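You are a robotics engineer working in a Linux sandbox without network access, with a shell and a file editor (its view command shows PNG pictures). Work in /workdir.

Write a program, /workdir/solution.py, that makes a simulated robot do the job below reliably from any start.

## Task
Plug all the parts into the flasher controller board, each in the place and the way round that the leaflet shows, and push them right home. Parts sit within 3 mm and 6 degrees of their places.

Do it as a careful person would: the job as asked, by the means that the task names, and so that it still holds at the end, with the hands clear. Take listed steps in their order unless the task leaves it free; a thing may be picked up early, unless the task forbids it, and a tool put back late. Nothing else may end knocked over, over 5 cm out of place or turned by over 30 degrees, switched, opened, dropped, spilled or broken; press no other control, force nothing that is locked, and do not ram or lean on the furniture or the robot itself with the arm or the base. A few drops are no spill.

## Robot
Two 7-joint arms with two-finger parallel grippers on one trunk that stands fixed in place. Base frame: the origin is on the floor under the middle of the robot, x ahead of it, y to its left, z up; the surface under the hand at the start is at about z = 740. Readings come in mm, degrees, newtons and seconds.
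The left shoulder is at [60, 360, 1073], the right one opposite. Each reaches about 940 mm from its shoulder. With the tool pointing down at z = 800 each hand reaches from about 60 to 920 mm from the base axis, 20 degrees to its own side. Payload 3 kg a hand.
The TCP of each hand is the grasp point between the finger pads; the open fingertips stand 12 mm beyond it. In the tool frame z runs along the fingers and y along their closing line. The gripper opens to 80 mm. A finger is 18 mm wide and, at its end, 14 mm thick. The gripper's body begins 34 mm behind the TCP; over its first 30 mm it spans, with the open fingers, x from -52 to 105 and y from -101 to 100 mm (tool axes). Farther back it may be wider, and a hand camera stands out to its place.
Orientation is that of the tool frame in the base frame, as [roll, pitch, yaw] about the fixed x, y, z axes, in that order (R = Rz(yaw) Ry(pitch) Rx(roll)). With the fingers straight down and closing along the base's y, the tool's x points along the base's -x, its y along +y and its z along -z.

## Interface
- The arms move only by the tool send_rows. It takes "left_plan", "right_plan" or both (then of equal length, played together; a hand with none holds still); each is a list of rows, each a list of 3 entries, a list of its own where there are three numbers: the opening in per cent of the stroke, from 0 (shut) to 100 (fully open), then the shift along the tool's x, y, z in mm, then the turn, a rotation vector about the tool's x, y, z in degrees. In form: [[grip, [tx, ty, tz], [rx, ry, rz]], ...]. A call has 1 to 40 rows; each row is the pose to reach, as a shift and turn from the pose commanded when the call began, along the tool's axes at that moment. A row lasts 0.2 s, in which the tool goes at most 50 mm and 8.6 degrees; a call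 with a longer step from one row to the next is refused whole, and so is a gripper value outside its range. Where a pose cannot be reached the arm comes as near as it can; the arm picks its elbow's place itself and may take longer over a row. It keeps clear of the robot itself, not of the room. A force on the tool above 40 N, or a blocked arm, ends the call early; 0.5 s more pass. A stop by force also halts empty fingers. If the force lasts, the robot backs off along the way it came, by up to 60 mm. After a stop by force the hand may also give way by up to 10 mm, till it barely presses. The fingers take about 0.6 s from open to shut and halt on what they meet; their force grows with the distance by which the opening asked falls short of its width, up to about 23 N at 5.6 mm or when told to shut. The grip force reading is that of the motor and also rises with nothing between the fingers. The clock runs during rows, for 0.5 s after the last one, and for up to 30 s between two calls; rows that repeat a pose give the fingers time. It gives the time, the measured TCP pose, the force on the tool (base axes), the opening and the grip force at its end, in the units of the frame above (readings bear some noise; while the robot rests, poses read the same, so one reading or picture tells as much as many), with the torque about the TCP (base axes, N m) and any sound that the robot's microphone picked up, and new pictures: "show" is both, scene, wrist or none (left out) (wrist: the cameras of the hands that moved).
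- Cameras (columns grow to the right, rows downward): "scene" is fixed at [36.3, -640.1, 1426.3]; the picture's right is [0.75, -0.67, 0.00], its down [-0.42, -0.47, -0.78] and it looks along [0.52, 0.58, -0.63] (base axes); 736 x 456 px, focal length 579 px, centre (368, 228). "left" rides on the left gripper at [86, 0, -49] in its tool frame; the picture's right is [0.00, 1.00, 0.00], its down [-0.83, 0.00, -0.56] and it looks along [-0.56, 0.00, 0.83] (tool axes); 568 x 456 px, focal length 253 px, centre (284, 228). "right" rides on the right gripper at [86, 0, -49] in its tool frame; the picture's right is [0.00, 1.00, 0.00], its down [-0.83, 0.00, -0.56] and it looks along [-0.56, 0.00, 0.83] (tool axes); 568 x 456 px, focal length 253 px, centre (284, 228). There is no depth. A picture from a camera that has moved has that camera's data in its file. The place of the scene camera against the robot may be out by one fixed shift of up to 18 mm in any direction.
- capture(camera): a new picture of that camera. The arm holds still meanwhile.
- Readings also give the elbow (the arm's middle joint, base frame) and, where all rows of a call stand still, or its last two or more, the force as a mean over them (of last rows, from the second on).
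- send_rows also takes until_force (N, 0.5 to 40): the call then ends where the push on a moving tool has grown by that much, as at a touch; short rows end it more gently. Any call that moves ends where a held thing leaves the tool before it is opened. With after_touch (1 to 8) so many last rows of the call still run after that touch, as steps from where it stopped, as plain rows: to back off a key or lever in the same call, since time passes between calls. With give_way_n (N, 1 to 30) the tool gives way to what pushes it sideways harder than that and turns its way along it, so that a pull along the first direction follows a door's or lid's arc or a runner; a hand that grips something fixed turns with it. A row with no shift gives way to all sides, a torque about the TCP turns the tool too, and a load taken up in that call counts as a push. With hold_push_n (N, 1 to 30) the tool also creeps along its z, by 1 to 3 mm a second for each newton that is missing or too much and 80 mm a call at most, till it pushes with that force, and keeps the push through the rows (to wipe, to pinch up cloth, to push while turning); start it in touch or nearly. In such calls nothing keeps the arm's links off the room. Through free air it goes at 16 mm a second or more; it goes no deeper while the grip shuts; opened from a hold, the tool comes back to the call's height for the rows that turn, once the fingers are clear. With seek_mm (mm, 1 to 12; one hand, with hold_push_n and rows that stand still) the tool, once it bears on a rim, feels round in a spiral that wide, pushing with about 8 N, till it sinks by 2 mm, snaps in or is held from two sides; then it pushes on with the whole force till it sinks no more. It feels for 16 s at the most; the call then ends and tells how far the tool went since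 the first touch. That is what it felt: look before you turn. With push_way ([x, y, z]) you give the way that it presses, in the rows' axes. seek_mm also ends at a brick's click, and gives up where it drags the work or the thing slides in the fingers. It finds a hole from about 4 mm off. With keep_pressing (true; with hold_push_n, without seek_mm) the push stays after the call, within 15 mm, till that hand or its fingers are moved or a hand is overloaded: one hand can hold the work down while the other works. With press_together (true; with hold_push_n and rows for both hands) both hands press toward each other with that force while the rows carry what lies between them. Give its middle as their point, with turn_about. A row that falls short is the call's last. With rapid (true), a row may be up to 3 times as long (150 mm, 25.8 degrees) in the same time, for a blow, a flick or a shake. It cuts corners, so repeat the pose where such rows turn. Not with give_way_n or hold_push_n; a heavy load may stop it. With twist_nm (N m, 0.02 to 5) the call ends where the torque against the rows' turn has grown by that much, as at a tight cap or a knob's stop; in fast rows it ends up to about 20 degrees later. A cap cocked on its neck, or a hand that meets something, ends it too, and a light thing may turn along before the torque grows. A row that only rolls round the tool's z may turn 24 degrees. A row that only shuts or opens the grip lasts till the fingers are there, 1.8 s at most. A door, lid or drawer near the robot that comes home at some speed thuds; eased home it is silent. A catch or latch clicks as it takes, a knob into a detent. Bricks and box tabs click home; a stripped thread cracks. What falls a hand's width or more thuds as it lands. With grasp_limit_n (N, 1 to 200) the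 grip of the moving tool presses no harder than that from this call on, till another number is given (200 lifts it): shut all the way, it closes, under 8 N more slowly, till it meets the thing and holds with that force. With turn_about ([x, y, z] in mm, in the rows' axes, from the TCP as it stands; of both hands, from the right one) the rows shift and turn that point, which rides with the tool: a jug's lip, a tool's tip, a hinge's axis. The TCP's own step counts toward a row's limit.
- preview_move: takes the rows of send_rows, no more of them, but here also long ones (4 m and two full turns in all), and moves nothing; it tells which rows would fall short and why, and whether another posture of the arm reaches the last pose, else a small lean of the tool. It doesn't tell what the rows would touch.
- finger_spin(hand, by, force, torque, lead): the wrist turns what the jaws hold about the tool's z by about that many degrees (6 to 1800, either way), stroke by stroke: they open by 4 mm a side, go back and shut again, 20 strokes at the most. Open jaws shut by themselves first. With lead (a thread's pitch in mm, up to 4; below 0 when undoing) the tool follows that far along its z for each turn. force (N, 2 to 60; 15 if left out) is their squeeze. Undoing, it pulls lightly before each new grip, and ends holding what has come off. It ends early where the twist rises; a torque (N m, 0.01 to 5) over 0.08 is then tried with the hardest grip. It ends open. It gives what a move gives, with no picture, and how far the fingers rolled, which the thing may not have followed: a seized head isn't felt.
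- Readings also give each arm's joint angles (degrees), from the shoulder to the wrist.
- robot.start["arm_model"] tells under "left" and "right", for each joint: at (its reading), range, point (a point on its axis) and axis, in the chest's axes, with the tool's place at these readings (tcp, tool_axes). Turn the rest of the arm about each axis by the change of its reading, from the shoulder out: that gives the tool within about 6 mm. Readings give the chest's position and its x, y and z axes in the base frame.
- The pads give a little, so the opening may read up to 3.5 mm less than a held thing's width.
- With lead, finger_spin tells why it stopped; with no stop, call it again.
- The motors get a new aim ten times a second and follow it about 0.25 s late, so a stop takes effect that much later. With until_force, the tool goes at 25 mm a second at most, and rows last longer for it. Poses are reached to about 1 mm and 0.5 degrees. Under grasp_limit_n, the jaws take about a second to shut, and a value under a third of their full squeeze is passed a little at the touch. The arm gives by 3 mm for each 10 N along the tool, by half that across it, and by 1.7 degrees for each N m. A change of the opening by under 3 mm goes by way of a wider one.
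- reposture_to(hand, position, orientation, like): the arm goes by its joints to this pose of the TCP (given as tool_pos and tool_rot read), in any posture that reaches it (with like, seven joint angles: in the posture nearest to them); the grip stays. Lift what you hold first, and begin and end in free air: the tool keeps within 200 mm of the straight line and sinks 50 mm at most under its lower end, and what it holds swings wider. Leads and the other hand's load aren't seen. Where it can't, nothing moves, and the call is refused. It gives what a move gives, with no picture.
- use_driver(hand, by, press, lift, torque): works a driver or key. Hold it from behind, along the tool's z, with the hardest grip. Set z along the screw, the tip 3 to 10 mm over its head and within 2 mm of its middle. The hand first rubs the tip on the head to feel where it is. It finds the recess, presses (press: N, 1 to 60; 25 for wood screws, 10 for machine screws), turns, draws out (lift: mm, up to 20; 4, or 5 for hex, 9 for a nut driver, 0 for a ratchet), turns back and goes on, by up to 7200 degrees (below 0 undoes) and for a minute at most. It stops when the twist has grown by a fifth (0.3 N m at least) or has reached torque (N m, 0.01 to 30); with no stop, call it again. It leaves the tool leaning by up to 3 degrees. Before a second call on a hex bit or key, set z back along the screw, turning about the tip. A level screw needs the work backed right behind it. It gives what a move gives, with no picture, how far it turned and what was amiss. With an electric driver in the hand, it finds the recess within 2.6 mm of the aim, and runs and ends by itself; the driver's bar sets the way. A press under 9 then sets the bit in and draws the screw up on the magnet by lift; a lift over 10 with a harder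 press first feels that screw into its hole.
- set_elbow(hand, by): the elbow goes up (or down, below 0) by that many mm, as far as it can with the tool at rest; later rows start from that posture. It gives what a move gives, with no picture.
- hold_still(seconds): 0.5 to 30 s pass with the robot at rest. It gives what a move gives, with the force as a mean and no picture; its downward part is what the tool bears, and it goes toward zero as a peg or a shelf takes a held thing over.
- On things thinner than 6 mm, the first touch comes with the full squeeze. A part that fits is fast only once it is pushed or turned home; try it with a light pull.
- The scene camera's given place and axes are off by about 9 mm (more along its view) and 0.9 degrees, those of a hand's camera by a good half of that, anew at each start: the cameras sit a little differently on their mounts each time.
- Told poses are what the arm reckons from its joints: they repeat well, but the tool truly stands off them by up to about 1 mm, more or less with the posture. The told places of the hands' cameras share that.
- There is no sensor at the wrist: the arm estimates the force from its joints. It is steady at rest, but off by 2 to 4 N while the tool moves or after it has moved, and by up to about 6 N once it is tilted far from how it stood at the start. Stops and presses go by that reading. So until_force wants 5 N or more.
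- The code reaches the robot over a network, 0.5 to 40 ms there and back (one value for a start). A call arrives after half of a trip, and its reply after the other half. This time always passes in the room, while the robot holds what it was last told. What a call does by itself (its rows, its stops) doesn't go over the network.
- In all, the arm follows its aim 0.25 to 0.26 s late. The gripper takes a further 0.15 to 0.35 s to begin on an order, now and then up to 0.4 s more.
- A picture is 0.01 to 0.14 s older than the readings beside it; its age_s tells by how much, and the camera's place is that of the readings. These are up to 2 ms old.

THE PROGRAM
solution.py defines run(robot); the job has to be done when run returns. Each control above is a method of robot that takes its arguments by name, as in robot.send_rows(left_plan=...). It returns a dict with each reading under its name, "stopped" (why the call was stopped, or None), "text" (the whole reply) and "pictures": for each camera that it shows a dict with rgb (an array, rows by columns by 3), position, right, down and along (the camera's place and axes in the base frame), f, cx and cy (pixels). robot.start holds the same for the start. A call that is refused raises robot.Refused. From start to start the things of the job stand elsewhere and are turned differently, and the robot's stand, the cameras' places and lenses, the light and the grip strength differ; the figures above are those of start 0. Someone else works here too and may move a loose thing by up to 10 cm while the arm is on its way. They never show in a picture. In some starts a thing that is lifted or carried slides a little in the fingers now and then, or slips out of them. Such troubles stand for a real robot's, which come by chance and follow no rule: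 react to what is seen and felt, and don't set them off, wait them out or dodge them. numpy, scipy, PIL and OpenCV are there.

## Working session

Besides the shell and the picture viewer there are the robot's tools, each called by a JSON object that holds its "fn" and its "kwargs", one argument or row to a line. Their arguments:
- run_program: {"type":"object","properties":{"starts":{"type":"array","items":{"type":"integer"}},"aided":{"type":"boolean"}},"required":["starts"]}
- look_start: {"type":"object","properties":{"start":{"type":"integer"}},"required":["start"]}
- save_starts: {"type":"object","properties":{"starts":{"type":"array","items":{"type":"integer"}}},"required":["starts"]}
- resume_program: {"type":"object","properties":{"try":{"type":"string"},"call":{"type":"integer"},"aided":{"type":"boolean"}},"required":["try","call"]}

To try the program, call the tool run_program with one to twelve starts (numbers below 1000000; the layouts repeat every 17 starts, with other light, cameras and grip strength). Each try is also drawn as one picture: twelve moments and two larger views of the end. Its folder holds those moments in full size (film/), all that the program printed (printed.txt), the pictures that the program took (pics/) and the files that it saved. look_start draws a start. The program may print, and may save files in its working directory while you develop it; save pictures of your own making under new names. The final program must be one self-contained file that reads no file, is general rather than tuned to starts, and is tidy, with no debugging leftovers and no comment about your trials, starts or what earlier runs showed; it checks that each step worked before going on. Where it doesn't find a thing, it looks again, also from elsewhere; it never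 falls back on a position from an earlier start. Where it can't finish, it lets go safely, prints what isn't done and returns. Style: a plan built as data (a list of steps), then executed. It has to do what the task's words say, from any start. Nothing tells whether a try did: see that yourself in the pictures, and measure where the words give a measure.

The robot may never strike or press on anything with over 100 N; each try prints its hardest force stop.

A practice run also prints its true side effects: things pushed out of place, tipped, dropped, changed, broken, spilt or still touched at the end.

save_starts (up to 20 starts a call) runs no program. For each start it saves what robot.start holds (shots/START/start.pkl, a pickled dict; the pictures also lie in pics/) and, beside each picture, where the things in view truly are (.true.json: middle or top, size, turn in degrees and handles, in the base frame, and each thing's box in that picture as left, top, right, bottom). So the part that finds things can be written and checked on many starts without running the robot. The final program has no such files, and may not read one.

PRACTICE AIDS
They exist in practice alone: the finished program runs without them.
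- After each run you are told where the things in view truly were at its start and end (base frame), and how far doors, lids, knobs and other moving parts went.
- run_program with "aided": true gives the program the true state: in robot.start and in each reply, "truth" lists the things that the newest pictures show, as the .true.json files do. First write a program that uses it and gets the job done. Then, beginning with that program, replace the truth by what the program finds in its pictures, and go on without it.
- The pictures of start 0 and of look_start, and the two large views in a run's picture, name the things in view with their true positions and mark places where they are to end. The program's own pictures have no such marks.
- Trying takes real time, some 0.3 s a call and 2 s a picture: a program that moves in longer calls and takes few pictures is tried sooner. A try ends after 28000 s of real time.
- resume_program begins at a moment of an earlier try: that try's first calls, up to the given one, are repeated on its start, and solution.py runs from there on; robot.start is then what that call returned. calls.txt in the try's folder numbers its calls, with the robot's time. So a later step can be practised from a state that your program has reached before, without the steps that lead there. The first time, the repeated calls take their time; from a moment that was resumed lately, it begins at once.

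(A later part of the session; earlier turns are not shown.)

```bash
cd /workdir; cat src/b_shapes.py src/c_kit.py
```

```text
# ----------------------------------------------------------------------------------------------
# Shapes
# ----------------------------------------------------------------------------------------------

# Each material's colour where the bench looks (140, 140, 140), and how widely its shade varies.
PALETTE = {
    "bench": (140, 140, 140, 0.12), "black": (44, 42, 41, 0.35), "white": (205, 195, 182, 0.25),
    "metal": (150, 144, 138, 0.45), "grey": (93, 91, 90, 0.3), "pink": (204, 147, 149, 0.3),
    "laminate": (40, 84, 48, 0.3), "green": (62, 112, 56, 0.35), "orange": (170, 85, 36, 0.35),
    "red": (172, 50, 44, 0.3), "yellow": (207, 165, 42, 0.3), "blue": (52, 82, 156, 0.3),
    "navy": (45, 56, 100, 0.3), "teal": (47, 81, 112, 0.3), "brass": (100, 84, 44, 0.5),
    "cream": (175, 160, 130, 0.3), "tape": (195, 168, 65, 0.2), "shadow": (100, 100, 100, 0.2),
    "unknown": (90, 90, 90, 1.0),
}
MATERIAL = {name: number for number, name in enumerate(PALETTE)}


class Solid:
    """A convex body of one material, its edges rounded by a radius."""

    def __init__(self, corners, material, rounding=0.0):
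        self.corners, self.material, self.rounding = np.array(corners, float), material, rounding
        hull = ConvexHull(self.corners)
        planes, face = np.unique(hull.equations.round(5) + 0.0, axis=0, return_inverse=True)
        self.normals, self.offsets = planes[:, :3], -planes[:, 3]
        self.edges = [(*np.intersect1d(hull.simplices[a], hull.simplices[b]), face[a], face[b])
                      for a, others in enumerate(hull.neighbors) for b in others if face[a] < face[b]]
        self.low, self.high = self.corners.min(0), self.corners.max(0)
        self.centre, self.radius = (self.low + self.high) / 2, np.linalg.norm(self.high - self.low) / 2

    def at(self, transform):
        return Solid(apply(transform, self.corners), self.material, self.rounding)


def block(x, y, z, material, rounding=0.0):
    """A box; each extent is a pair of bounds, or a width about 0."""
    spans = [span if np.ndim(span) else (-span / 2, span / 2) for span in (x, y, z)]
    return Solid(list(itertools.product(*spans)), material, rounding)


def about(middle, width):
    return middle - width / 2, middle + width / 2


def drum(radii, heights, material, sides=24):
    """A round body about z, with a radius for each height."""
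    angles = np.linspace(0, 2 * np.pi, sides, endpoint=False)
    return Solid([(radius * math.cos(a), radius * math.sin(a), z)
                  for radius, z in zip(itertools.cycle(radii), heights) for a in angles], material)


def mark(x, y, z, material):
    """A patch of colour, or the mouth of a hole, on a face that looks up."""
    return block(x, y, (z - 0.05, z + 0.05), material)


def blade(width, length, material):
    """A flat contact that hangs from the origin, broad along x, with a tapered end."""
    outline = [(width / 2, 0), (width / 2, 1.5 - length), (width / 2 - 1, -length)]
    return Solid([(side * x, y, z) for x, z in outline for side in (-1, 1) for y in (-0.4, 0.4)], material)


class Model:
    """Solids that belong together, with points spread along their edges."""

    def __init__(self, solids, spacing=1.0):
        self.solids = solids
        self.corners = np.vstack([solid.corners for solid in solids])
        self.centre = (self.corners.min(0) + self.corners.max(0)) / 2
        self.radius = np.linalg.norm(self.corners - self.centre, axis=1).max()
        self.materials = np.array([MATERIAL[solid.material] for solid in solids] + [-1])
        bulky = [solid for solid in solids if min(solid.high - solid.low) > 0.5]
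        self.boxes = Boxes.spanning(*(np.c_[solid.low, solid.high] for solid in bulky))
        rows = []
        for number, solid in enumerate(solids):
            for first, second, face, other in solid.edges:
                start, way = solid.corners[first], solid.corners[second] - solid.corners[first]
                length = np.linalg.norm(way)
                count = min(max(round(length / spacing), 1), 40)
                rows += [(*(start + way * (k + 0.5) / count), *(way / length), *solid.normals[face],
                          *solid.normals[other], min(length / count, spacing), solid.rounding, number)
                         for k in range(count if length > 0.5 else 0)]
        self.edge_points = np.array(rows)

    def cast(self, eyes, rays):
        """For rays of unit length: how far each goes, the solid it meets (or -1) and the normal there."""
        eyes = np.broadcast_to(eyes, rays.shape)
        depth, met, normal = np.full(len(rays), np.inf), np.full(len(rays), -1), np.zeros(rays.shape)
        ahead = dot(self.centre - eyes, rays)
        close = np.flatnonzero(dot(self.centre - eyes, self.centre - eyes) - ahead ** 2 < self.radius ** 2)
        if not len(close):
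            return depth, met, normal
        eyes, rays = eyes[close], rays[close]
        eye_along, eye_square = dot(eyes, rays), dot(eyes, eyes)
        for number, solid in enumerate(self.solids):
            centre = solid.centre
            miss = centre @ centre - 2 * eyes @ centre + eye_square - (rays @ centre - eye_along) ** 2
            some = np.flatnonzero(miss < solid.radius ** 2)
            if not len(some):
                continue
            slope = solid.normals @ rays[some].T + 1e-12
            cut = (solid.offsets[:, None] - solid.normals @ eyes[some].T) / slope
            enter, leave = np.where(slope < 0, cut, -np.inf), np.where(slope > 0, cut, np.inf).min(0)
            near = enter.max(0)
            hit = (near > 0) & (near < leave) & (near < depth[close[some]])
            index = close[some[hit]]
            depth[index], met[index], normal[index] = near[hit], number, solid.normals[enter[:, hit].argmax(0)]
        return depth, met, normal


@dataclass(eq=False)
class Thing:
    """A model at a pose; doubt is the covariance of a step along the pose's own axes."""
    model: Model
    pose: np.ndarray
    doubt: np.ndarray = None

    @property
    def centre(self):
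        return apply(self.pose, self.model.centre)

    @property
    def boxes(self):
        return self.model.boxes.at(self.pose)


def doubt_of(where, sigmas, frame=None):
    """A pose's covariance, from deviations along a frame's axes: the base's, put at the pose, if none."""
    frame = shift(where[:3, 3]) if frame is None else frame
    spread = adjoint(inverse(where) @ frame) * np.asarray(sigmas, float)
    return spread @ spread.T


def cast(things, eye, rays):
    """How far rays go among things, and the material (-1 for none) and normal that they meet."""
    depth, material, normal = np.full(len(rays), np.inf), np.full(len(rays), -1), np.zeros(rays.shape)
    for thing in things:
        rotation = thing.pose[:3, :3]
        reached, met, facing = thing.model.cast((eye - thing.pose[:3, 3]) @ rotation, rays @ rotation)
        nearer = reached < depth
        depth[nearer], material[nearer] = reached[nearer], thing.model.materials[met[nearer]]
        normal[nearer] = facing[nearer] @ rotation.T
    return depth, material, normal


# ----------------------------------------------------------------------------------------------
# The kit. A part's origin is where it bears on its socket; at home its axes are the board's:
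# x to the right, y to the back, z up.
# ----------------------------------------------------------------------------------------------

def plug_model(poles, material):
    width, places = 5.08 * poles + 1.2, 5.08 * (np.arange(poles) - (poles - 1) / 2)
    half = width / 2 - 1.35
    stub = [(side * (x - cut), y - math.copysign(cut, y), z) for side in (-1, 1)
            for x, y in ((half, 3.3), (half, -1.1), (half - 2.2, -3.3)) for z, cut in ((0, 0), (-7.3, 0), (-8, 0.5))]
    screw = drum([1.8], (0, 0.3), "metal", 10).at(turn(X, 90))
    return Model([block(width, 14, (0, 15), material, 0.4), Solid(stub, material)]
                 + [screw.at(shift(x, -7, 9.2)) for x in places]
                 + [mark(about(x, 3.3), (0, 4.4), 15.1, "black") for x in places])


def relay_model():
    return Model([block(23, 15.5, (0, 26), "black", 0.6), mark(about(-8.25, 4), 13.2, 26.1, "white")]
                 + [blade(6.4, 11, "brass").at(shift(x, 0, 0) @ turn(Z, 90)) for x in (-7.5, -1.4)]
                 + [blade(4.8, 11, "brass").at(shift(6.5, y, 0)) for y in (-4.2, 4.2)])


def card_model():
    return Model([block(40, 1.6, (0, 31.3), "navy"), block(27.6, 1.6, (-8.5, 0), "brass"),
                  block((-12, 8), (-3.9, -0.8), (15.5, 23.5), "black"),
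                  block((12, 16.2), (-4, -0.8), (7, 20.5), "metal", 1.0)])


def fuse_model(material):
    return Model([block(18.4, 3.8, (0, 10.5), material, 0.2), block(19, 4.8, (10.5, 12.4), material, 0.3)]
                 + [blade(5.3, 6.9, "metal").at(shift(x, 0, 0)) for x in (-4.6, 4.6)])


def buzzer_model():
    return Model([drum((11.5, 11.5, 10.4), (0, 14.9, 16), "white", 32), drum([2], (16, 16.1), "black", 12)]
                 + [blade(3.4, 8, "metal").at(shift(x, 0, 0) @ turn(Z, 90)) for x in (-6, 6)])


def knob_model():
    return Model([drum([10.9], (0, 2.3), "black"), drum((9.3, 8.3, 7.5), (2.3, 17.2, 18), "black"),
                  drum([6.75], (18, 18.1), "white")])


RELAY_SOCKET = [block(26.3, 19.3, (-12.5, 0), "grey"), mark(about(-16.1, 2.9), 16.4, -12.5, "white")]
COLUMNS = (-90, -48, -6)

# Each socket: where its part's origin belongs on the board, and its solids about that point.
SOCKETS = {
    "12 V IN": ((88, 44, 9.9), [block(24.7, 12.7, (-9.9, 0), "orange")]),
    "TIMER": ((62, 4, 10.9), [block(40.4, 9.5, (-10.9, 0), "cream")]),
    "BUZZER": ((40, -38, 9.4), [block(23.1, 12.1, (-9.4, 0), "black")]),
    "RATE": ((92, -38, 7.7), [block(13.8, 13.8, (-7.7, 0), "teal"), drum([3], (0, 9), "metal", 12)]),
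    **{f"LAMP {k}": ((x, 44, 9.9), [block(19.5, 12.7, (-9.9, 0), "green")]) for k, x in enumerate(COLUMNS, 1)},
    **{f"RELAY {k}": ((x, 2, 12.5), RELAY_SOCKET) for k, x in enumerate(COLUMNS, 1)},
    **{f"FUSE {k}": ((x, -40, 9.9), [block(23.1, 9.1, (-9.9, 0), "black")]) for k, x in enumerate(COLUMNS, 1)},
}

BOARD_HEIGHT, PLATE_HEIGHT, HOLDER_HEIGHT = 26.6, 6.3, 17.0
BOARD = Model([block(230, 130, (-1.6, 0), "laminate"),
               block(251.3, 159.6, (-BOARD_HEIGHT, PLATE_HEIGHT - BOARD_HEIGHT), "metal", 1.0),
               block((-124, -112.5), 124, (-20.3, 1.9), "black"),
               block((112.5, 124), 124, (-20.3, 1.9), "black")]
              + [solid.at(shift(place)) for place, solids in SOCKETS.values() for solid in solids], 2.0)
LEAFLET = Model([Solid([(x, y, z) for x in (-210, 210) for y, z in ((0, 0), (193, 0), (145, 265))], "white")], 10.0)
LEAFLET.boxes = Boxes.spanning((-212, 212, 0, 120, 0, 305)).at(turn(X, -28.7))
TAPE = Model([mark(13, 1600, 0.05, "tape")], 20.0)
HOLDER = Model([block(96, 136, (3, HOLDER_HEIGHT), "pink"), block(100, 140, (0, 3), "black")], 3.0)
BENCH = Model([block(4000, 4000, (-30, 0), "bench")], 500.0)


@dataclass(eq=False)
class Hold:
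    """A box on a part that the fingers can pinch along the y of its frame."""
    frame: np.ndarray
    size: np.ndarray


def holds(yaws, x, y, z):
    """The holds that close across a box at these yaws; a quarter turn swaps its sides."""
    box = block(x, y, z, "unknown")
    size = box.high - box.low
    return [Hold(shift(box.centre) @ turn(Z, yaw), size[[1, 0, 2]] if yaw == 90 and len(yaws) < 3 else size) for yaw in yaws]


@dataclass(eq=False)
class Kind:
    """A kind of part.

    turns: the yaws that leave it the same. ups: its axes that may point up at rest.
    depth: how far it goes into its socket. stands: whether it can be stood on the bench.
    """
    name: str
    model: Model
    colour: str
    turns: tuple
    ups: tuple
    holds: list
    depth: float
    stands: bool = True

    def __post_init__(self):
        self.rests = []
        for up in map(unit, np.array(self.ups, float)):
            axis = unit(np.cross(up, Z)) if abs(up[2]) < 0.999 else X
            tipped = turn(axis, angle_between(up, Z))
            foot = [*apply(tipped, self.model.centre)[:2], apply(tipped, self.model.corners)[:, 2].min()]
            self.rests.append(shift(-np.array(foot)) @ tipped)


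ROUND, ALL_ROUND = tuple(range(0, 360, 30)), range(0, 180, 15)
ANY_FACE = (Z, -Y, Y, X, -X, -Z)
ORANGE_PLUG, GREEN_PLUG = (
    Kind(f"{colour} plug", plug_model(poles, colour), colour, (0,), ANY_FACE,
         holds((0, 90), 5.08 * poles + 1.2, 14, (0, 15)), 8) for colour, poles in (("orange", 4), ("green", 3)))
RELAY = Kind("relay", relay_model(), "black", (0,), ANY_FACE, holds((0, 90), 23, 15.5, (0, 26)), 11)
CARD = Kind("timer card", card_model(), "navy", (0,), (Z, -Y, (0, 1, 0.12)),
            holds([0], (-12, 8), (-3.9, 0.8), (15.5, 23.5)) + holds([90], 40, 1.6, (0, 31.3)), 8.5, stands=False)
KNOB = Kind("knob", knob_model(), "black", ROUND, (Z, (0, 1, -0.15), -Z), holds(ALL_ROUND, 10, 18, (3, 17)), 9)
BUZZER = Kind("buzzer", buzzer_model(), "white", (0, 180), (Z, Y, X, -Z), holds(ALL_ROUND, 10, 23, (0, 15)), 8)
RED_FUSE, YELLOW_FUSE, BLUE_FUSE = (
    Kind(f"{colour} fuse", fuse_model(colour), colour, (0, 180), ((0, 1, 0.035), X, -Z),
         holds((0, 90), 18.8, 4.2, (0, 12.4)), 6.9, stands=False) for colour in ("red", "yellow", "blue"))
KINDS = (ORANGE_PLUG, GREEN_PLUG, RELAY, CARD, KNOB, BUZZER, RED_FUSE, YELLOW_FUSE, BLUE_FUSE)
```

```bash
cd /workdir; cat src/d_vision.py src/e_scene.py
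```

```text
# ----------------------------------------------------------------------------------------------
# Pictures, and fitting models to them
# ----------------------------------------------------------------------------------------------

def colour_features(rgb):
    """Two axes of hue and saturation, and the logarithm of brightness."""
    red, green, blue = np.moveaxis(np.asarray(rgb, np.float32), -1, 0)
    level = (red + green + blue) / 3 + 20
    return np.stack([(red - green) / level, (red + green - 2 * blue) / (1.73 * level), np.log(level)], -1)


def colour_classes():
    """Each material's mean features, and a matrix that turns an offset from them into deviations."""
    means = colour_features([colour[:3] for colour in PALETTE.values()])
    scales = []
    for (name, (*_, shade)), mean in zip(PALETTE.items(), means):
        saturation, hue = math.hypot(*mean[:2]), bearing(mean)
        least = {"bench": 0.025, "shadow": 0.035, "black": 0.07, "unknown": 0.5}.get(name, 0.04)
        sigmas = least + 0.16 * saturation, least + 0.03 * saturation, shade
        scales.append(rotation_by(Z * hue) / sigmas)
    return means, np.array(scales, np.float32)


CLASS_MEANS, CLASS_SCALES = colour_classes()


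def likelihoods(features):
    """How likely features are for each material, along a new last axis."""
    flat = features.reshape(-1, 3)
    result = np.empty((len(flat), len(PALETTE)), np.float32)
    for number, (mean, scale) in enumerate(zip(CLASS_MEANS, CLASS_SCALES)):
        offset = (flat - mean) @ scale
        result[:, number] = np.linalg.det(scale) / (1 + np.einsum("ij,ij->i", offset, offset) / 7) ** 5
    return result.reshape(*features.shape[:-1], len(PALETTE))


def hand_shape(opening):
    """What the hand hides from its own camera, in the tool's axes and a little too large."""
    half = opening / 2 - 1
    solids = [block(66, 210, (-130, -33), "unknown")]
    for side in (-1, 1):
        tip = itertools.product((-10.5, 10.5), (side * half, side * (half + 17)), (-9, 13.5))
        root = [(x, side * (half + out), z) for x in (-12.5, 12.5)
                for out, z in ((4, -7), (18, -3), (31, -22), (31, -34), (4, -34))]
        solids += [Solid(list(tip), "unknown"), Solid(root, "unknown")]
    return Model(solids, 100.0)


def pads(opening):
    """The dark finger pads, in the tool's axes."""
    outline = [(side * x, z) for side in (-1, 1) for x, z in ((9, -5.8), (9, 7), (7.6, 10), (4.6, 11.5))]
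    return Model([Solid([(x, side * (opening / 2 + y), z) for x, z in outline for y in (0.4, 9.1)], "black")
                  for side in (-1, 1)])


class Picture:
    """A picture from a hand's camera. The camera has a mount (its pose on the tool) and a tint."""

    def __init__(self, shot, camera, tool, opening):
        self.raw, self.camera, self.tool = shot["rgb"], camera, tool
        self.focal, self.middle = shot["f"], np.array([shot["cx"], shot["cy"]]) - 0.5
        self.size = np.array(self.raw.shape[1::-1])
        self.opening, self.hand = opening, [Thing(hand_shape(opening), tool)]
        coarse = np.stack(np.meshgrid(*(np.arange(0, side + 4, 4) for side in self.size)), -1)
        hidden = cast(self.hand, self.eye, self.rays(coarse.reshape(-1, 2)))[1] >= 0
        self.clear = (~hidden).reshape(coarse.shape[:2]).astype(np.float32)
        self.colours = self.raw.astype(np.float32) / camera.tint
        self.colours *= 140 / self.bench_level()[..., None]
        self.features = colour_features(cv2.GaussianBlur(self.colours, (0, 0), 0.5))

    @property
    def pose(self):
        return self.tool @ self.camera.mount

    @property
    def eye(self):
        return self.pose[:3, 3]

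    def taken_from(self, tool):
        """The same picture with the tool put at another pose, for things that ride with the tool."""
        moved = copy.copy(self)
        moved.tool, moved.hand = tool, [Thing(part.model, tool) for part in self.hand]
        return moved

    def bench_level(self):
        """How bright the bench is, or would be, around each pixel."""
        small = cv2.resize(self.colours, None, fx=0.25, fy=0.25, interpolation=cv2.INTER_AREA)
        features, level = colour_features(small), small.mean(2)
        plain = (np.hypot(features[..., 0], features[..., 1]) < 0.035) & (level > 55)
        on_board = cv2.morphologyEx(np.uint8(features[..., 0] < -0.25), cv2.MORPH_CLOSE, np.ones((19, 19)))
        plain &= (self.clear[:len(level), :level.shape[1]] > 0) & (on_board == 0)
        usual = np.median(level[plain]) if plain.sum() > 50 else 140.0
        weight = (plain & (level > 0.5 * usual) & (level < 1.5 * usual)).astype(np.float32)
        weight = cv2.erode(weight, np.ones((2, 2)))
        local = (cv2.GaussianBlur(level * weight, (0, 0), 6) + 0.05 * usual) / (
            cv2.GaussianBlur(weight, (0, 0), 6) + 0.05)
        return cv2.resize(local.astype(np.float32), tuple(self.size))

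    def project(self, points):
        local = apply(inverse(self.pose), points)
        return self.middle + self.focal * local[..., :2] / np.maximum(local[..., 2:], 1)

    def rays(self, pixels):
        flat = (np.asarray(pixels, float) - self.middle) / self.focal
        return unit(np.concatenate([flat, np.ones_like(flat[..., :1])], -1)) @ self.pose[:3, :3].T

    def on_level(self, pixels, height):
        """Where the rays of pixels come down to a height."""
        rays = self.rays(pixels)
        return self.eye + rays * (height - self.eye[2]) / np.minimum(rays[..., 2:], -1e-3)

    def inside(self, pixels, margin=0):
        return np.all((pixels >= margin) & (pixels <= self.size - 1 - margin), axis=-1)

    def scale(self, point):
        """Pixels to a mm at a point."""
        return self.focal / max(apply(inverse(self.pose), point)[2], 1)

    def obliquity(self, point):
        """How much a ball at a point is drawn out in the picture."""
        return 1 / max(unit(point - self.eye) @ self.pose[:3, 2], 0.5)

    def coarse_shares(self):
        return self.shares(np.stack(np.meshgrid(*(np.arange(0.5, side, 2) for side in self.size)), -1))

    def shares(self, pixels):
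        """How the belief about each pixel is shared among the materials."""
        likely = likelihoods(sample(self.features, pixels))
        return likely / likely.sum(-1, keepdims=True)


def sample(image, pixels):
    """An image's values between its pixels, for an array of places."""
    flat = np.asarray(pixels, np.float32).reshape(-1, 2)
    padded = np.pad(flat, ((0, 256 - len(flat) % 256), (0, 0))).reshape(-1, 256, 2)
    values = cv2.remap(image, padded, None, cv2.INTER_LINEAR, borderMode=cv2.BORDER_REPLICATE)
    return values.reshape(-1, *image.shape[2:])[:len(flat)].reshape(*np.shape(pixels)[:-1], *image.shape[2:])


@dataclass
class Edges:
    """Points on the edges that a model shows in a picture, and the way across each in the picture."""
    points: np.ndarray
    pixels: np.ndarray
    across: np.ndarray
    weight: np.ndarray
    inner: np.ndarray
    outer: np.ndarray


def visible_edges(picture, thing, others):
    table = thing.model.edge_points
    eye = apply(inverse(thing.pose), picture.eye)
    sight = unit(table[:, :3] - eye)
    first, second = dot(table[:, 6:9], sight) < 0, dot(table[:, 9:12], sight) < 0
    crease = first & second & (dot(table[:, 6:9], table[:, 9:12]) < 0.6)
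    keep = ((first != second) | crease) & picture.inside(picture.project(apply(thing.pose, table[:, :3])), 6)
    table, sight, crease = table[keep], sight[keep], crease[keep]
    along, corner = table[:, 3:6], table[:, 6:9] + table[:, 9:12]
    outward = unit(np.cross(along, sight))
    outward *= np.where(dot(outward, corner) < 0, -1, 1)[:, None]
    points = table[:, :3] + table[:, 13:14] * (np.where(crease[:, None], unit(corner), outward) - corner)
    world, ahead, aside = (apply(thing.pose, points + way) for way in (0, 0.1 * along, 0.1 * outward))
    pixels = picture.project(world)
    tangent = picture.project(ahead) - pixels
    across = unit(tangent)[:, ::-1] * (1, -1)
    across *= np.sign(dot(across, picture.project(aside) - pixels))[:, None]

    rays = picture.rays(np.concatenate([pixels - 1.6 * across, pixels + 1.6 * across]))
    depth, material, normal = cast([*others, *picture.hand, thing], picture.eye, rays)
    own_depth, met, _ = thing.model.cast(eye, rays[:len(pixels)] @ thing.pose[:3, :3])
    (inner_depth, outer_depth), (inner, outer) = depth.reshape(2, -1), material.reshape(2, -1)
    reach = np.linalg.norm(world - picture.eye, axis=1)
    slack = 1 + 4 * reach / picture.focal
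    differ = (inner != outer) | (dot(*normal.reshape(2, -1, 3)) < 0.6)
    good = ((met == table[:, 14]) & (inner_depth > own_depth - 0.01) & (outer_depth > reach - slack) & differ
            & (outer != MATERIAL["unknown"]))
    weight = np.minimum(table[:, 12] * np.linalg.norm(tangent, axis=1) / 0.25, 1)
    weight *= np.where(inner == outer, 0.35, 1)
    return Edges(*(values[good] for values in (points, pixels, across, weight, inner, outer)))


def find_edges(picture, edges, reach):
    """How far across each edge the picture shows it, in pixels, and how clearly (0 to 1)."""
    steps = np.arange(-reach - 2, reach + 2.1, 0.5)
    line = edges.pixels[:, None] + steps[:, None] * edges.across[:, None]
    side = edges.across[:, None, ::-1] * (1, -1)
    profile = sum(sample(picture.colours, line + k * side) for k in (-0.8, 0, 0.8)) / 3
    slope = np.linalg.norm(profile[:, 5:-1] - profile[:, 1:-5], axis=2)
    level = (profile[:, 5:-1] + profile[:, 1:-5]).mean(2)[:, 1:-1] / 2
    before, here, after = slope[:, :-2], slope[:, 1:-1], slope[:, 2:]
    rows = np.arange(len(line))
    likely = likelihoods(colour_features(profile))
    share = np.sqrt(likely[rows, :, edges.inner] / likely.max(2))
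    proper = share[:, :-8] * np.where((edges.inner == edges.outer)[:, None], 1, 1 - 0.6 * share[:, 8:])
    contrast = here / (here + 10 + 0.15 * level) * (0.3 + 0.7 * proper)
    merit = np.where((here > before) & (here >= after), contrast, 0) * np.exp(-0.7 * (steps[4:-4] / reach) ** 2)
    best = rows, merit.argmax(1)
    bend = np.minimum(before[best] - 2 * here[best] + after[best], -1e-6)
    fraction = np.clip((before[best] - after[best]) / (2 * bend), -0.5, 0.5)
    return steps[4:-4][best[1]] + 0.5 * fraction, np.where(merit[best] > 0, contrast[best], 0)


def edge_slopes(picture, where, edges):
    """By how many pixels each edge moves across for a step of the model."""
    to_camera = inverse(picture.pose) @ where
    local = apply(to_camera, edges.points)
    pull = np.c_[edges.across, -dot(edges.across, local[:, :2]) / local[:, 2]] * picture.focal / local[:, 2:]
    pull = pull @ to_camera[:3, :3]
    return np.c_[pull, np.radians(np.cross(edges.points, pull))]


def fit(guess, pictures, others, reaches=(5, 3, 2, 1.5)):
    """The thing, moved within its doubt to where its edges lie on those of the pictures."""
    thing, known = guess, np.linalg.inv(guess.doubt)
    for reach in reaches:
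        slopes, offsets, weights = [np.zeros((0, 6))], [[]], [[]]
        for picture in pictures:
            edges = visible_edges(picture, thing, others)
            if len(edges.points):
                offset, clarity = find_edges(picture, edges, reach)
                slopes.append(edge_slopes(picture, thing.pose, edges))
                offsets.append(offset)
                weights.append(edges.weight * clarity * 3)
        slopes, offsets, weights = np.vstack(slopes), np.concatenate(offsets), np.concatenate(weights)
        pull_back, step = known @ step_between(guess.pose, thing.pose), np.zeros(6)
        for width in reach * np.array([1, 0.6, 0.4, 0.3, 0.3]):
            weighted = slopes.T * (weights / (1 + ((offsets - slopes @ step) / width) ** 2))
            doubt = np.linalg.inv(weighted @ slopes + known)
            step = doubt @ (weighted @ offsets - pull_back)
        thing = Thing(guess.model, nudged(thing.pose, step), doubt)
    return thing


def edge_support(thing, pictures, others):
    """How clearly the pictures show the thing's edges where they should be (0 to 1)."""
    found, total = 0.0, 3.0
    for picture in pictures:
        edges = visible_edges(picture, thing, others)
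        if len(edges.points):
            offset, clarity = find_edges(picture, edges, 1.5)
            found += edges.weight @ (clarity * np.exp(-0.5 * (offset / 0.7) ** 2))
            total += edges.weight.sum()
    return found / total


# ----------------------------------------------------------------------------------------------
# Finding the big things, and calibrating the cameras on the board
# ----------------------------------------------------------------------------------------------

BENCH_ABOUT = 740.0
MAP_STEP = 3.0
MAP_GRID = np.stack(np.meshgrid(np.arange(150, 1150, MAP_STEP), np.arange(-750, 750, MAP_STEP)), -1)


def seen_at(picture, points):
    """The pixels of points, and which of them the picture shows past its own hand."""
    pixels = picture.project(points)
    return pixels, picture.inside(pixels) & (sample(picture.clear, pixels / 4) > 0.99)


def map_of(pictures, materials, height):
    """From above: how surely each place at a height shows these materials (-1 to 1; 0 if unseen)."""
    points = np.dstack([MAP_GRID, np.full(MAP_GRID.shape[:2], height)])
    total, count = np.zeros((2, *MAP_GRID.shape[:2]), np.float32)
    for picture in pictures:
        pixels, seen = seen_at(picture, points)
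        total[seen] += 2 * picture.shares(pixels[seen])[:, [MATERIAL[name] for name in materials]].sum(1) - 1
        count += seen
    return total / np.maximum(count, 1)


def best_place(shown, model, materials, window, yaws):
    """How well (-1 to 1), and where at best, a window about a model's origin matches a map."""
    span = int(math.hypot(*window) / MAP_STEP)
    steps = np.arange(-span, span + 1) * MAP_STEP
    grid = np.stack(np.meshgrid(steps, steps, [1000.0]), -1).reshape(-1, 3)
    met = model.cast(grid, np.tile(-Z, (len(grid), 1)))[1]
    within = np.all(np.abs(grid[:, :2]) <= window, axis=1)
    marked = np.isin(model.materials[met], [MATERIAL[name] for name in materials])
    wanted, unwanted = within & marked, within & ~marked
    pattern = np.float32(wanted / wanted.sum() - unwanted / unwanted.sum()).reshape(len(steps), -1) / 2
    best = (-1.0, None)
    for yaw in yaws:
        kernel = cv2.warpAffine(pattern, cv2.getRotationMatrix2D((span, span), -float(yaw), 1), pattern.shape)
        _, score, _, (column, row) = cv2.minMaxLoc(cv2.filter2D(shown, -1, kernel, borderType=cv2.BORDER_CONSTANT))
        if score > best[0]:
            best = (score, shift(*MAP_GRID[row, column], 0) @ turn(Z, yaw))
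    return best


def find_board(picture, yaws=range(0, 360, 4)):
    """The board as one picture shows it, or None."""
    height, greens = BENCH_ABOUT + BOARD_HEIGHT, ("laminate", "green")
    score, flat = best_place(map_of([picture], greens, height + 4), BOARD, greens, (128, 76), yaws)
    if score < 0.25:
        return None
    start, around = shift(0, 0, height) @ flat, [Thing(BENCH, shift(0, 0, height - 60))]
    guess = Thing(BOARD, start, doubt_of(start, (10, 10, 15, 1, 1, 4)))
    board = fit(guess, [picture], around, (12, 9, 7, 5, 4, 3, 2, 1.5))
    return board if edge_support(board, [picture], around) > 0.25 else None


def tint_of(picture, board):
    """The camera's colour cast, from the bare bench before and behind the board."""
    points = [(x, side * y, -BOARD_HEIGHT) for x in range(-150, 150, 6) for y in range(100, 150, 6)
              for side in (-1, 1)]
    pixels, seen = seen_at(picture, apply(board.pose, points))
    colours = sample(cv2.blur(picture.raw, (5, 5)), pixels[seen]) + 1.0
    return np.median(colours / colours.mean(1, keepdims=True), axis=0).astype(np.float32)


TOOL_DOUBT = np.array([0.4, 0.4, 0.4, 0.06, 0.06, 0.06])


def centre_on_pads(camera, pictures):
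    """Shifts a camera's mount so that the open fingers lie where its pictures show them."""
    riding = [picture.taken_from(np.eye(4)) for picture in pictures if picture.camera is camera]
    for picture in riding:
        picture.hand = []
    guess = Thing(pads(riding[0].opening), np.eye(4), doubt_of(np.eye(4), (3, 3, 3, 0.01, 0.01, 0.01)))
    found = fit(guess, riding, [], (9, 6, 4, 2, 1.5))
    if edge_support(found, riding, []) > 0.25:
        camera.mount = shift(-found.pose[:3, 3]) @ camera.mount
        camera.pad_point = apply(inverse(camera.mount), np.zeros(3))


def calibrate(sightings):
    """Sets the cameras' mounts so that their sightings of the board agree, and gives the board's pose.

    A sighting is a picture, the board's pose in that camera's axes, and the doubt of that pose.
    """
    cameras = list({picture.camera: None for picture, *_ in sightings})
    mounts, first = [camera.mount for camera in cameras], sightings[0][0].pose @ sightings[0][1]
    scales = [np.linalg.inv(np.linalg.cholesky(4 * doubt + doubt_of(first, TOOL_DOUBT, picture.tool)))
              for picture, _, doubt in sightings]

    def settle(steps):
        for camera, mount, step in zip(cameras, mounts, steps.reshape(-1, 6)[1:]):
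            camera.mount = nudged(mount, step)
        return nudged(first, steps[:6])

    def misfit(steps):
        board = settle(steps)
        errors = [scale @ step_between(picture.pose @ local, board)
                  for (picture, local, _), scale in zip(sightings, scales)]
        errors += [step_between(camera.told, camera.mount) / (10, 10, 10, 2, 2, 2) for camera in cameras]
        errors += [apply(camera.mount, camera.pad_point) / 0.1 for camera in cameras if camera.pad_point is not None]
        return np.concatenate([*errors, board[2, :2] / 0.0005, [(board[2, 3] - BENCH_ABOUT - BOARD_HEIGHT) / 2]])

    return settle(least_squares(misfit, np.zeros(6 + 6 * len(cameras)), loss="soft_l1", f_scale=2).x)


ON_BENCH = np.array([8, 8, 0.01, 0.01, 0.01, 4])


def find_fittings(pictures, board, bench):
    """The parts holders, the leaflet and the tape, as far as the pictures show them."""
    level, found = bench.pose[2, 3], []
    facing = bearing(board.pose[:3, 0])

    for model, materials, height, window, yaws, count in (
            (HOLDER, ["pink"], HOLDER_HEIGHT, (60, 80), np.arange(0, 180, 4), 2),
            (LEAFLET, ["white", "cream", "metal"], 0, (240, 30), facing + np.arange(-30, 31, 1.5), 1),
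            (TAPE, ["tape", "yellow"], 0, (16, 200), facing + np.arange(-10, 11), 1)):
        shown = map_of(pictures, materials, level + height)
        for _ in range(count):
            score, flat = best_place(shown, model, materials, window, yaws)
            if score > 0.35:
                start = shift(0, 0, level) @ flat
                guess = Thing(model, start, doubt_of(start, ON_BENCH))
                found.append(fit(guess, pictures, [bench, board, *found], (7, 4, 2)))
                shown[np.linalg.norm(MAP_GRID - flat[:2, 3], axis=2) < 85] = -1
    return found


CELL = 8.0
CELLS = np.stack(np.meshgrid(np.arange(150, 1200, CELL), np.arange(-850, 850, CELL)), -1)


def bare_bench(picture):
    """Which of a picture's coarse pixels show the bench, in light or shade, or the tape on it."""
    names = ("bench", "shadow", "tape")
    bare = picture.coarse_shares[..., [MATERIAL[name] for name in names]].sum(-1) > 0.5
    return np.float32(cv2.morphologyEx(np.uint8(bare), cv2.MORPH_CLOSE, np.ones((3, 3))))


def map_clutter(pictures, bench, known):
    """Boxes round whatever else stands on the bench, and the cells where the bench is free.

    A place is empty if some picture shows the bench, or a known thing, through it.
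    """
    level, heights = bench.pose[2, 3], np.array([0, 10, 25, 45, 70, 100, 135, 175])
    points = np.stack([np.dstack([CELLS, np.full(CELLS.shape[:2], level + height)]) for height in heights])
    views, empty = np.zeros((2, *points.shape[:3]))
    for picture in pictures:
        pixels = np.stack(np.meshgrid(*(np.arange(0.5, side, 2) for side in picture.size)), -1)
        covered = cast(known, picture.eye, picture.rays(pixels[::2, ::2].reshape(-1, 2)))[1] >= 0
        covered = cv2.dilate(np.float32(covered).reshape(pixels[::2, ::2].shape[:2]), np.ones((5, 5)))
        pixels, seen = seen_at(picture, points)
        seen &= picture.rays(pixels)[..., 2] < -0.35
        views += seen
        empty += seen & (np.maximum(sample(bare_bench(picture), pixels / 2), sample(covered, pixels / 4)) > 0.9)
    free = cv2.morphologyEx(np.uint8(empty[0] > 0.5 * views[0]), cv2.MORPH_OPEN, np.ones((5, 5)))
    _, labels, stats, _ = cv2.connectedComponentsWithStats(free)
    outline = cv2.convexHull(cv2.findNonZero(np.uint8(labels == 1 + stats[1:, 4].argmax())))
    on_bench = cv2.erode(cv2.fillConvexPoly(np.zeros_like(free), outline, 1), np.ones((3, 3))) > 0
    layers = np.cumprod((empty == 0) & (views > 0) & on_bench, axis=0).sum(0)
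    tops = np.where(layers > 1, np.r_[heights, 220][layers], 0)
    tops = tops[:len(tops) // 2 * 2, :tops.shape[1] // 2 * 2].reshape(len(tops) // 2, 2, -1, 2).max(axis=(1, 3))
    spans = [(*about(x, 2 * CELL), *about(y, 2 * CELL), level, level + tops[row, column])
             for row, column in np.argwhere(tops) for x, y in [CELLS[2 * row, 2 * column] + CELL / 2]]
    return Boxes.spanning(*spans), (free > 0) & on_bench
```

```bash
cd /workdir; cat src/f_parts.py src/g_arm.py
```

```text
# ----------------------------------------------------------------------------------------------
# Finding parts
# ----------------------------------------------------------------------------------------------

@dataclass(eq=False)
class Part(Thing):
    """merit: how well it explains its pictures. lead: by how much it beats itself turned round."""
    kind: Kind = None
    merit: float = 0.0
    lead: float = 0.0

    def at(self, where, doubt=None):
        return replace(self, pose=where, doubt=self.doubt if doubt is None else doubt)


def height_under(things, places):
    """The height of the topmost surface at each place."""
    depth = np.full(len(places), np.inf)
    eyes = np.c_[np.asarray(places)[:, :2], np.full(len(places), 2000.0)]
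    for thing in things:
        back = inverse(thing.pose)
        depth = np.minimum(depth, thing.model.cast(apply(back, eyes), np.tile(-back[:3, 2], (len(eyes), 1)))[0])
    return 2000 - depth


def gains(picture, pixels, others):
    """For each pixel and material, how much better (-1 to 1) it explains the pixel than the other things do.

    Also gives how far each pixel's ray is free; that is 0 where the picture shows nothing.
    """
    depth, expected, _ = cast([*others, *picture.hand], picture.eye, picture.rays(pixels))
    likely = likelihoods(sample(picture.features, pixels))
    likely[:, MATERIAL["black"]] += 0.5 * likely[:, MATERIAL["grey"]]
    usual = likely[np.arange(len(pixels)), expected]
    usual += np.where(expected == MATERIAL["bench"], 0.3 * likely[:, MATERIAL["shadow"]], 0)
    floor = likely[:, MATERIAL["unknown"], None]
    hidden = (expected == MATERIAL["unknown"]) | ~picture.inside(pixels)
    return (likely - usual[:, None]) / (likely + usual[:, None] + floor), np.where(hidden, 0, depth)


def window_about(picture, point, radius, cells):
    steps = np.linspace(-1, 1, cells) * radius * picture.scale(point) * picture.obliquity(point)
    return picture.project(point) + np.stack(np.meshgrid(steps, steps), -1)


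def agreement(part, pictures, others):
    """How well (up to 1) the part explains its pixels, less for its colour spilling over its outline."""
    score, area, body = 0.0, 60.0, MATERIAL[part.kind.colour]
    for picture in pictures:
        pixels = window_about(picture, part.centre, part.model.radius + 5, 44).reshape(-1, 2)
        gain, free = gains(picture, pixels, others)
        depth, material, _ = cast([part], picture.eye, picture.rays(pixels))
        shown, covered = depth < free + 1, np.uint8(material >= 0).reshape(44, 44)
        rim = (cv2.dilate(covered, np.ones((9, 9))) > cv2.dilate(covered, np.ones((3, 3)))).ravel() & (free > 0)
        score += np.maximum(gain[shown, material[shown]], gain[shown, body]).sum() - gain[rim, body].clip(0).sum()
        area += shown.sum()
    return score / area


def marks_shown(part, pictures, others):
    """The evidence, up to 1 a picture and mark, for or against screws, stripe or chip being where they should."""
    evidence, body = 0.0, MATERIAL[part.kind.colour]
    for picture in pictures:
        window = window_about(picture, part.centre, part.model.radius, 64)
        pixels, seen = window.reshape(-1, 2), picture.inside(window.reshape(-1, 2))
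        depth, material, normal = cast([part], picture.eye, picture.rays(pixels))
        seen &= depth < cast([*others, *picture.hand], picture.eye, picture.rays(pixels))[0]
        seen &= cv2.erode(np.uint8(seen).reshape(64, 64), np.ones((3, 3))).ravel() > 0
        features = sample(picture.features, pixels)
        for number in set(material[seen]) - {body, MATERIAL["brass"]}:
            marked = seen & (material == number)
            plain = seen & (material == body) & (normal @ unit(normal[marked].mean(0)) > 0.7)
            if plain.sum() > 10:
                way = CLASS_MEANS[number] - CLASS_MEANS[body]
                strength = (features[marked].mean(0) - np.median(features[plain], axis=0)) @ way / (way @ way)
                area = marked.sum() * np.sum((window[0, 1] - window[0, 0]) ** 2)
                evidence += min(area / 40, 1) * np.clip(strength / 0.12 - 1, -1, 1)
    return evidence


def resting_poses(kind, rest, picture, pixel, others):
    """The poses in which a part could rest like that with its middle on a pixel's ray, each with its doubt."""
    level, around = others[0].pose[2, 3], np.array([(0, 0, 0), (7, 0, 0), (-7, 0, 0), (0, 7, 0), (0, -7, 0)])
    rise, result = apply(rest, kind.model.centre)[2], []
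    span = 360 // max(len(kind.turns), 2) if abs(rest[2, 2]) > 0.99 else 360
    for support, tolerance in ((0, 1), (PLATE_HEIGHT, 1), (HOLDER_HEIGHT, 1), (BOARD_HEIGHT, 1), (BOARD_HEIGHT + 11, 4)):
        for sunk in {0, rest[2, 3] * (rest[2, 2] > 0.99 and support in (HOLDER_HEIGHT, BOARD_HEIGHT + 11))}:
            place = picture.on_level(pixel, level + support - sunk + rise) - rise * Z
            if np.abs(height_under(others, place + around) - level - support).min() < tolerance:
                doubt = (4, 4, 4, 12, 12, 12) if support > 20 else (4, 4, 0.3, 4, 4, 12) if sunk else (4, 4, 0.1, 0.5, 0.5, 12)
                result += [(shift(place) @ turn(Z, yaw) @ rest, doubt) for yaw in range(0, span, 15)]
    return result


def likely_poses(kind, picture, pixel, others):
    """For each way of resting, the two poses that best explain the picture about a pixel, as parts."""
    cells, slack, chosen = 26, 8, []
    middle = picture.on_level(pixel, others[0].pose[2, 3] + 15)
    wide = window_about(picture, middle, 1.1 * kind.model.radius * (cells + 2 * slack) / cells, cells + 2 * slack)
    gain, free = gains(picture, wide.reshape(-1, 2), others)
    gain = np.where(free > np.linalg.norm(middle - picture.eye) - 45, gain[:, MATERIAL[kind.colour]] + 0.2, 0)
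    shifted = np.lib.stride_tricks.sliding_window_view(gain.reshape(wide.shape[:2]), (cells, cells))
    rays = picture.rays(wide[slack:-slack, slack:-slack].reshape(-1, 2))
    for rest in kind.rests:
        poses = resting_poses(kind, rest, picture, pixel, others)
        if not poses:
            continue
        backs = np.array([inverse(where) for where, _ in poses])
        eyes = np.repeat(backs[:, :3, :3] @ picture.eye + backs[:, :3, 3], len(rays), axis=0)
        met = kind.model.cast(eyes, (rays @ backs[:, :3, :3].transpose(0, 2, 1)).reshape(-1, 3))[1]
        drawn = kind.model.materials[met].reshape(len(poses), -1) == MATERIAL[kind.colour]
        scores, first = drawn @ shifted.reshape(-1, cells * cells).T, len(chosen)
        for number in np.argsort(-scores.max(1)):
            where, sigmas = poses[number]
            if len(chosen) < first + 2 and all(np.linalg.norm(step_between(where, part.pose)[3:]) > 35
                                               or abs(where[2, 3] - part.pose[2, 3]) > 4 for part in chosen[first:]):
                row, column = divmod(scores[number].argmax(), 2 * slack + 1)
                centre = apply(where, kind.model.centre)
                moved = picture.on_level(pixel + wide[row, column] - wide[slack, slack], centre[2])
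                where = shift(moved - centre) @ where
                chosen.append(Part(kind.model, where, doubt_of(where, sigmas, shift(moved)), kind))
    return chosen


def best_views(part, pictures, others, count=3):
    """The pictures that show a part unhidden and largest."""
    rated, corners = [], apply(part.pose, part.model.corners)
    points = part.centre + np.array([(0, 0, 4), (9, 0, 4), (-9, 0, 4), (0, 9, 4), (0, -9, 4)])
    for picture in pictures:
        pixels, seen = seen_at(picture, points)
        if seen.sum() >= 3:
            seen &= cast(others, picture.eye, picture.rays(pixels))[0] > np.linalg.norm(part.centre - picture.eye) - 15
            area = cv2.contourArea(cv2.convexHull(np.float32(picture.project(corners))))
            rated.append((seen.mean() ** 2 * area / picture.obliquity(part.centre) ** 2, picture))
    return [picture for rating, picture in sorted(rated, key=lambda pair: -pair[0])[:count] if rating > 30]


def oddness(part):
    """What counts against a way of resting that is seldom found: on its head, or on a narrow side."""
    return 0.08 if part.pose[2, 2] < -0.7 else 0.04 if abs(part.pose[2, 0]) > 0.7 > part.pose[2, 2] else 0.0


def rated(part, pictures, others):
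    """The part with its merit; turned half round if its marks and outline speak for that."""
    half_turn = turn(Z, 180)
    rivals = [part]
    if len(part.kind.turns) == 1:
        rivals.append(part.at(part.pose @ half_turn, adjoint(half_turn) @ part.doubt @ adjoint(half_turn).T))
    marks = np.array([marks_shown(rival, pictures, others) for rival in rivals])
    outline = np.array([edge_support(rival, pictures, others) for rival in rivals])
    best = np.argmax(marks + 4 * outline)
    merit = 0.5 * agreement(rivals[best], pictures, others) + 0.75 * outline[best] - oddness(part)
    return replace(rivals[best], merit=merit + 0.12 * np.clip(marks[best] / len(pictures), -1, 1),
                   lead=np.ptp(marks + 4 * outline) if len(rivals) > 1 else np.inf)


def fitted(guess, pictures, others):
    """The part fitted to pictures and rated."""
    reach = np.clip(3 * max(picture.scale(guess.centre) for picture in pictures), 3, 7)
    found = fit(guess, pictures, others, (reach, 0.6 * reach, 2, 1.5))
    return rated(guess.at(found.pose, found.doubt), pictures, others)


def patches(picture, colour, others):
    """Part-sized patches of a colour that the other things don't account for: worth, pixel and place."""
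    pixels = np.stack(np.meshgrid(*(np.arange(0.5, side, 2) for side in picture.size)), -1)
    number, marked = MATERIAL[colour], np.zeros(pixels.shape[:2], np.uint8)
    possible = picture.coarse_shares[..., number] > 0.15
    gain, free = gains(picture, pixels[possible], others)
    marked[possible] = (gain[:, number] > 0.5) & (free > 0) & (free < 600)
    marked = cv2.morphologyEx(cv2.morphologyEx(marked, cv2.MORPH_OPEN, np.ones((2, 2)), anchor=(0, 0)),
                              cv2.MORPH_CLOSE, np.ones((3, 3)))
    _, _, stats, middles = cv2.connectedComponentsWithStats(marked)
    result = []
    for (*_, width, height, area), middle in zip(stats[1:], 2 * middles[1:] + 2.5):
        place = picture.on_level(middle, others[0].pose[2, 3] + 15)
        to_mm = 2 / picture.scale(place)
        if 50 < area * to_mm ** 2 < 3500 and max(width, height) * to_mm < 110:
            result.append((area / picture.obliquity(place) ** 5, middle, place))
    return result


def best_part(guesses, pictures, others):
    """The guess that fits the pictures best, or None."""
    viewed = [(guess, best_views(guess, pictures, others)) for guess in guesses]
    ranked = sorted(((agreement(guess, views, others) - 2 * oddness(guess), guess, views)
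                     for guess, views in viewed if views), key=lambda row: -row[0])
    rivals = [(fitted(guess, views, others), guess, views) for rating, guess, views in ranked[:5]
              if rating > max(ranked[0][0] - 0.35, 0.05)]
    best, guess, views = max(rivals, key=lambda rival: rival[0].merit, default=(None,) * 3)
    if best is None or best.merit < 0.3:
        return None
    doubt = adjoint(inverse(best.pose) @ guess.pose)
    return fitted(best.at(best.pose, doubt @ guess.doubt @ doubt.T), best_views(best, pictures, others, 4) or views, others)


def find_parts(kinds, pictures, others, wanted):
    """Parts of these kinds, best first, at places that wanted(place) accepts; others[0] is the bench."""
    found = []
    for colour in dict.fromkeys(kind.colour for kind in kinds):
        known, tried = others + [part for part in found if part.merit > 0.55], []
        leads = [(picture, *patch) for picture in pictures for patch in patches(picture, colour, known)]
        for picture, _, pixel, place in sorted(leads, key=lambda lead: -lead[1]):
            sure = [part for part in found if part.merit > 0.55]
            explained = any(np.linalg.norm(np.cross(part.centre - picture.eye, picture.rays(pixel)))
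                            < 0.8 * part.model.radius for part in sure if part.kind.colour == colour)
            if explained or not wanted(place) or sum(np.linalg.norm(place - old) < 15 for old in tried) > 1:
                continue
            tried.append(place)
            best = best_part([guess for kind in KINDS if kind.colour == colour
                              for guess in likely_poses(kind, picture, pixel, others + sure)], pictures, others + sure)
            if best and best.merit > 0.35:
                same = [part for part in found if np.linalg.norm(part.centre - best.centre) < 15]
                if all(part.merit < best.merit for part in same):
                    found = [part for part in found if part not in same] + [best]
    return sorted((part for part in found if part.kind in kinds), key=lambda part: -part.merit)


# ----------------------------------------------------------------------------------------------
# The arms
# ----------------------------------------------------------------------------------------------

class Trouble(Exception):
    """A step didn't work as planned."""


FULL_OPENING = 80.0
PAD_OUTLINE = np.float32([(9, -6), (9, 7), (7.6, 10), (4.6, 11.6), (-4.6, 11.6), (-7.6, 10), (-9, 7), (-9, -6)])
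HAND_BODY = (Boxes.spanning((-22, 22, -102, 102, -42, -34), (-32, 32, -102, 102, -126, -40),
                            (-52, -28, -16, 16, -86, -46), (-50, 50, -50, 50, -270, -126))
             + Boxes.spanning((-26, 0, -15, 15, -26, 0), (-90, -26, -9, 9, -22, 2)).at(shift(99, 0, -49) @ turn(Y, -34)))
TRUNK = Boxes.spanning((-200, 150, -220, 220, 0, 1500))
LINK_RADIUS = 70.0


@functools.lru_cache(maxsize=None)
def finger_boxes(opening):
    slices = ((9, 0, 14, -7, 7.5), (7.6, 0, 14, 7, 10), (4.8, 0, 14, 9, 11.6), (10.5, 2, 21, -14, -3), (10.5, 2, 28, -34, -14))
    return Boxes.spanning(*((-x, x, *sorted((side * (opening / 2 + inner), side * (opening / 2 + outer))), low, high)
                            for x, inner, outer, low, high in slices for side in (-1, 1)))


def glide(start, end, swing=None, step=45.0, angle=8.0):
    """Poses from one to another, easing in and out; swing is the change of yaw, the short way if None."""
    swing = wrap(tool_yaw(end) - tool_yaw(start)) if swing is None else swing
    travel, rest = end[:3, 3] - start[:3, 3], rotation_vector(inverse(turn(Z, swing) @ start) @ end)
    count = math.ceil(max(np.linalg.norm(travel) / step, math.hypot(swing, np.linalg.norm(rest)) / angle) - 0.001)
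    speeds = np.r_[0.5, np.ones(count - 1), 0.5] if count else []
    return [pose(rotation_by(Z * swing * share) @ start[:3, :3] @ rotation_by(rest * share), start[:3, 3] + travel * share)
            for share in np.cumsum(speeds) / count]


def raised(tool, height):
    return shift(0, 0, height) @ tool


class Linkage:
    """An arm's joints, to tell ahead how it will follow a path."""

    def __init__(self, model, chest):
        self.rest, self.limits = np.array(model["at"]), np.array(model["range"])
        self.points, self.axes = apply(chest, model["point"]), unit(np.array(model["axis"]) @ chest[:3, :3].T)
        self.tool = chest @ pose(Rotation.from_matrix(np.transpose(model["tool_axes"])).as_matrix(), model["tcp"])

    def posed(self, joints):
        """The tool's pose, and a point on each joint's axis with that axis."""
        rotation, offset, points, axes = np.eye(3), np.zeros(3), np.empty((7, 3)), np.empty((7, 3))
        for k, (point, axis, angle) in enumerate(zip(self.points, self.axes, joints - self.rest)):
            points[k], axes[k] = rotation @ point + offset, rotation @ axis
            rotation = rotation @ rotation_by(axis * angle)
            offset = points[k] - rotation @ point
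        return pose(rotation, offset) @ self.tool, points, axes

    def links(self, joints):
        """The middles of balls that cover the forearm and the wrist."""
        points = self.posed(joints)[1]
        return np.linspace(points[3], points[4], 5)[2:]

    def follow(self, joints, path):
        """The joint angles along a path, or None where it is out of reach or would whip a joint round."""
        postures = []
        for target in path:
            before = joints
            for _ in range(3):
                tool, points, axes = self.posed(joints)
                miss = np.r_[(target[:3, 3] - tool[:3, 3]) / 1000, cv2.Rodrigues(target[:3, :3] @ tool[:3, :3].T)[0].ravel()]
                slopes = np.c_[np.cross(axes, tool[:3, 3] - points) / 1000, axes]
                joints = joints + np.degrees(slopes @ np.linalg.solve(slopes.T @ slopes + 1e-6 * np.eye(6), miss))
            spare = np.minimum(joints - self.limits[:, 0], self.limits[:, 1] - joints)
            if np.abs(miss).max() > 0.002 or np.abs(joints - before).max() > 24 or spare.min() < 4 or joints[3] < 26:
                return None
            postures.append(joints)
        return postures


@dataclass(eq=False)
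class Camera:
    """A hand's camera: its told and its true pose on the tool, and its colour cast."""
    told: np.ndarray
    mount: np.ndarray
    tint: np.ndarray = 1.0
    pad_point: np.ndarray = None


class Arm:
    """One arm. reading is the robot's latest reply, which both arms share."""

    def __init__(self, robot, name, reading):
        self.robot, self.name, self.reading = robot, name, reading
        self.side = 1 if name == "left" else -1
        chest = pose(np.transpose(reading["chest axes"]), reading["chest position"])
        self.linkage = Linkage(robot.start["arm_model"][name], chest)
        self.camera, self.opening = None, FULL_OPENING

    @property
    def tool(self):
        rotation = Rotation.from_euler("xyz", self.reading[f"{self.name}_tool_rot"], degrees=True)
        return pose(rotation.as_matrix(), self.reading[f"{self.name}_tool_pos"])

    @property
    def joints(self):
        return np.array(self.reading[f"{self.name}_joint angles"])

    @property
    def width(self):
        return self.reading[f"{self.name}_width"]

    @property
    def boxes(self):
        links = self.linkage.links(self.joints)
        balls = Boxes(links, [np.eye(3)] * len(links), np.full(links.shape, LINK_RADIUS))
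        return (HAND_BODY + finger_boxes(FULL_OPENING)).at(self.tool) + balls

    def reaches(self, tool):
        """Whether the wrist would be within the arm's length; a first test only."""
        return np.linalg.norm(apply(tool, (0, 0, -207)) - self.linkage.points[0]) < 790

    def send(self, poses, **options):
        """One call that takes the tool through poses. Gives why it stopped, or None."""
        steps, grip = [step_between(self.tool, where).tolist() for where in poses], 100 * self.opening / FULL_OPENING
        try:
            reply = self.robot.send_rows(**{f"{self.name}_plan": [[grip, step[:3], step[3:]] for step in steps]}, **options)
        except self.robot.Refused as refusal:
            raise Trouble(f"a move was refused: {refusal}") from refusal
        self.reading.update(reply)
        return reply["stopped"]

    def move(self, path):
        """Goes along a path in free air."""
        while path:
            turned = np.array([np.linalg.norm(step_between(self.tool, where)[3:]) for where in path[:40]])
            count = len(turned) if turned.max() < 165 else int(np.argmax(turned >= 165))
            stopped = self.send(path[:count])
            if stopped or distance(self.tool, path[count - 1]) > 6:
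                raise Trouble(f"the {self.name} arm was held up: {stopped or 'out of reach'}")
            path = path[count:]

    def settle(self, target):
        """Goes to a pose close by, and corrects what the arm falls short of it."""
        for _ in range(3):
            miss = np.abs(step_between(self.tool, target))
            if miss[:3].max() < 0.25 and miss[3:].max() < 0.25:
                return
            self.move(glide(self.tool, target, step=20, angle=5))

    def feel(self, target, force, slowly=4.0):
        """Goes down to a pose, the last stretch slowly. Tells whether it met that force on the way."""
        before = raised(target, min(slowly, self.tool[2, 3] - target[2, 3]))
        path = glide(self.tool, before, step=5, angle=2) + glide(before, target, step=1.2)
        return self.send(path[:40], until_force=force) is not None

    def heard_snap(self):
        return any("heard" in line and ("snap" in line or "click" in line) for line in self.reading["text"].splitlines())

    def grip(self, opening):
        self.opening = float(np.clip(opening, 0, FULL_OPENING))
        self.send([self.tool] * 2)

    def picture(self):
        shot = self.robot.capture(camera=self.name)["pictures"][self.name]
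        axes = np.transpose([shot["right"], shot["down"], shot["along"]])
        told = pose(Rotation.from_matrix(axes).as_matrix(), shot["position"])
        if self.camera is None:
            self.camera = Camera(*[inverse(self.tool) @ told] * 2)
        return Picture(shot, self.camera, told @ inverse(self.camera.told), self.width)
```

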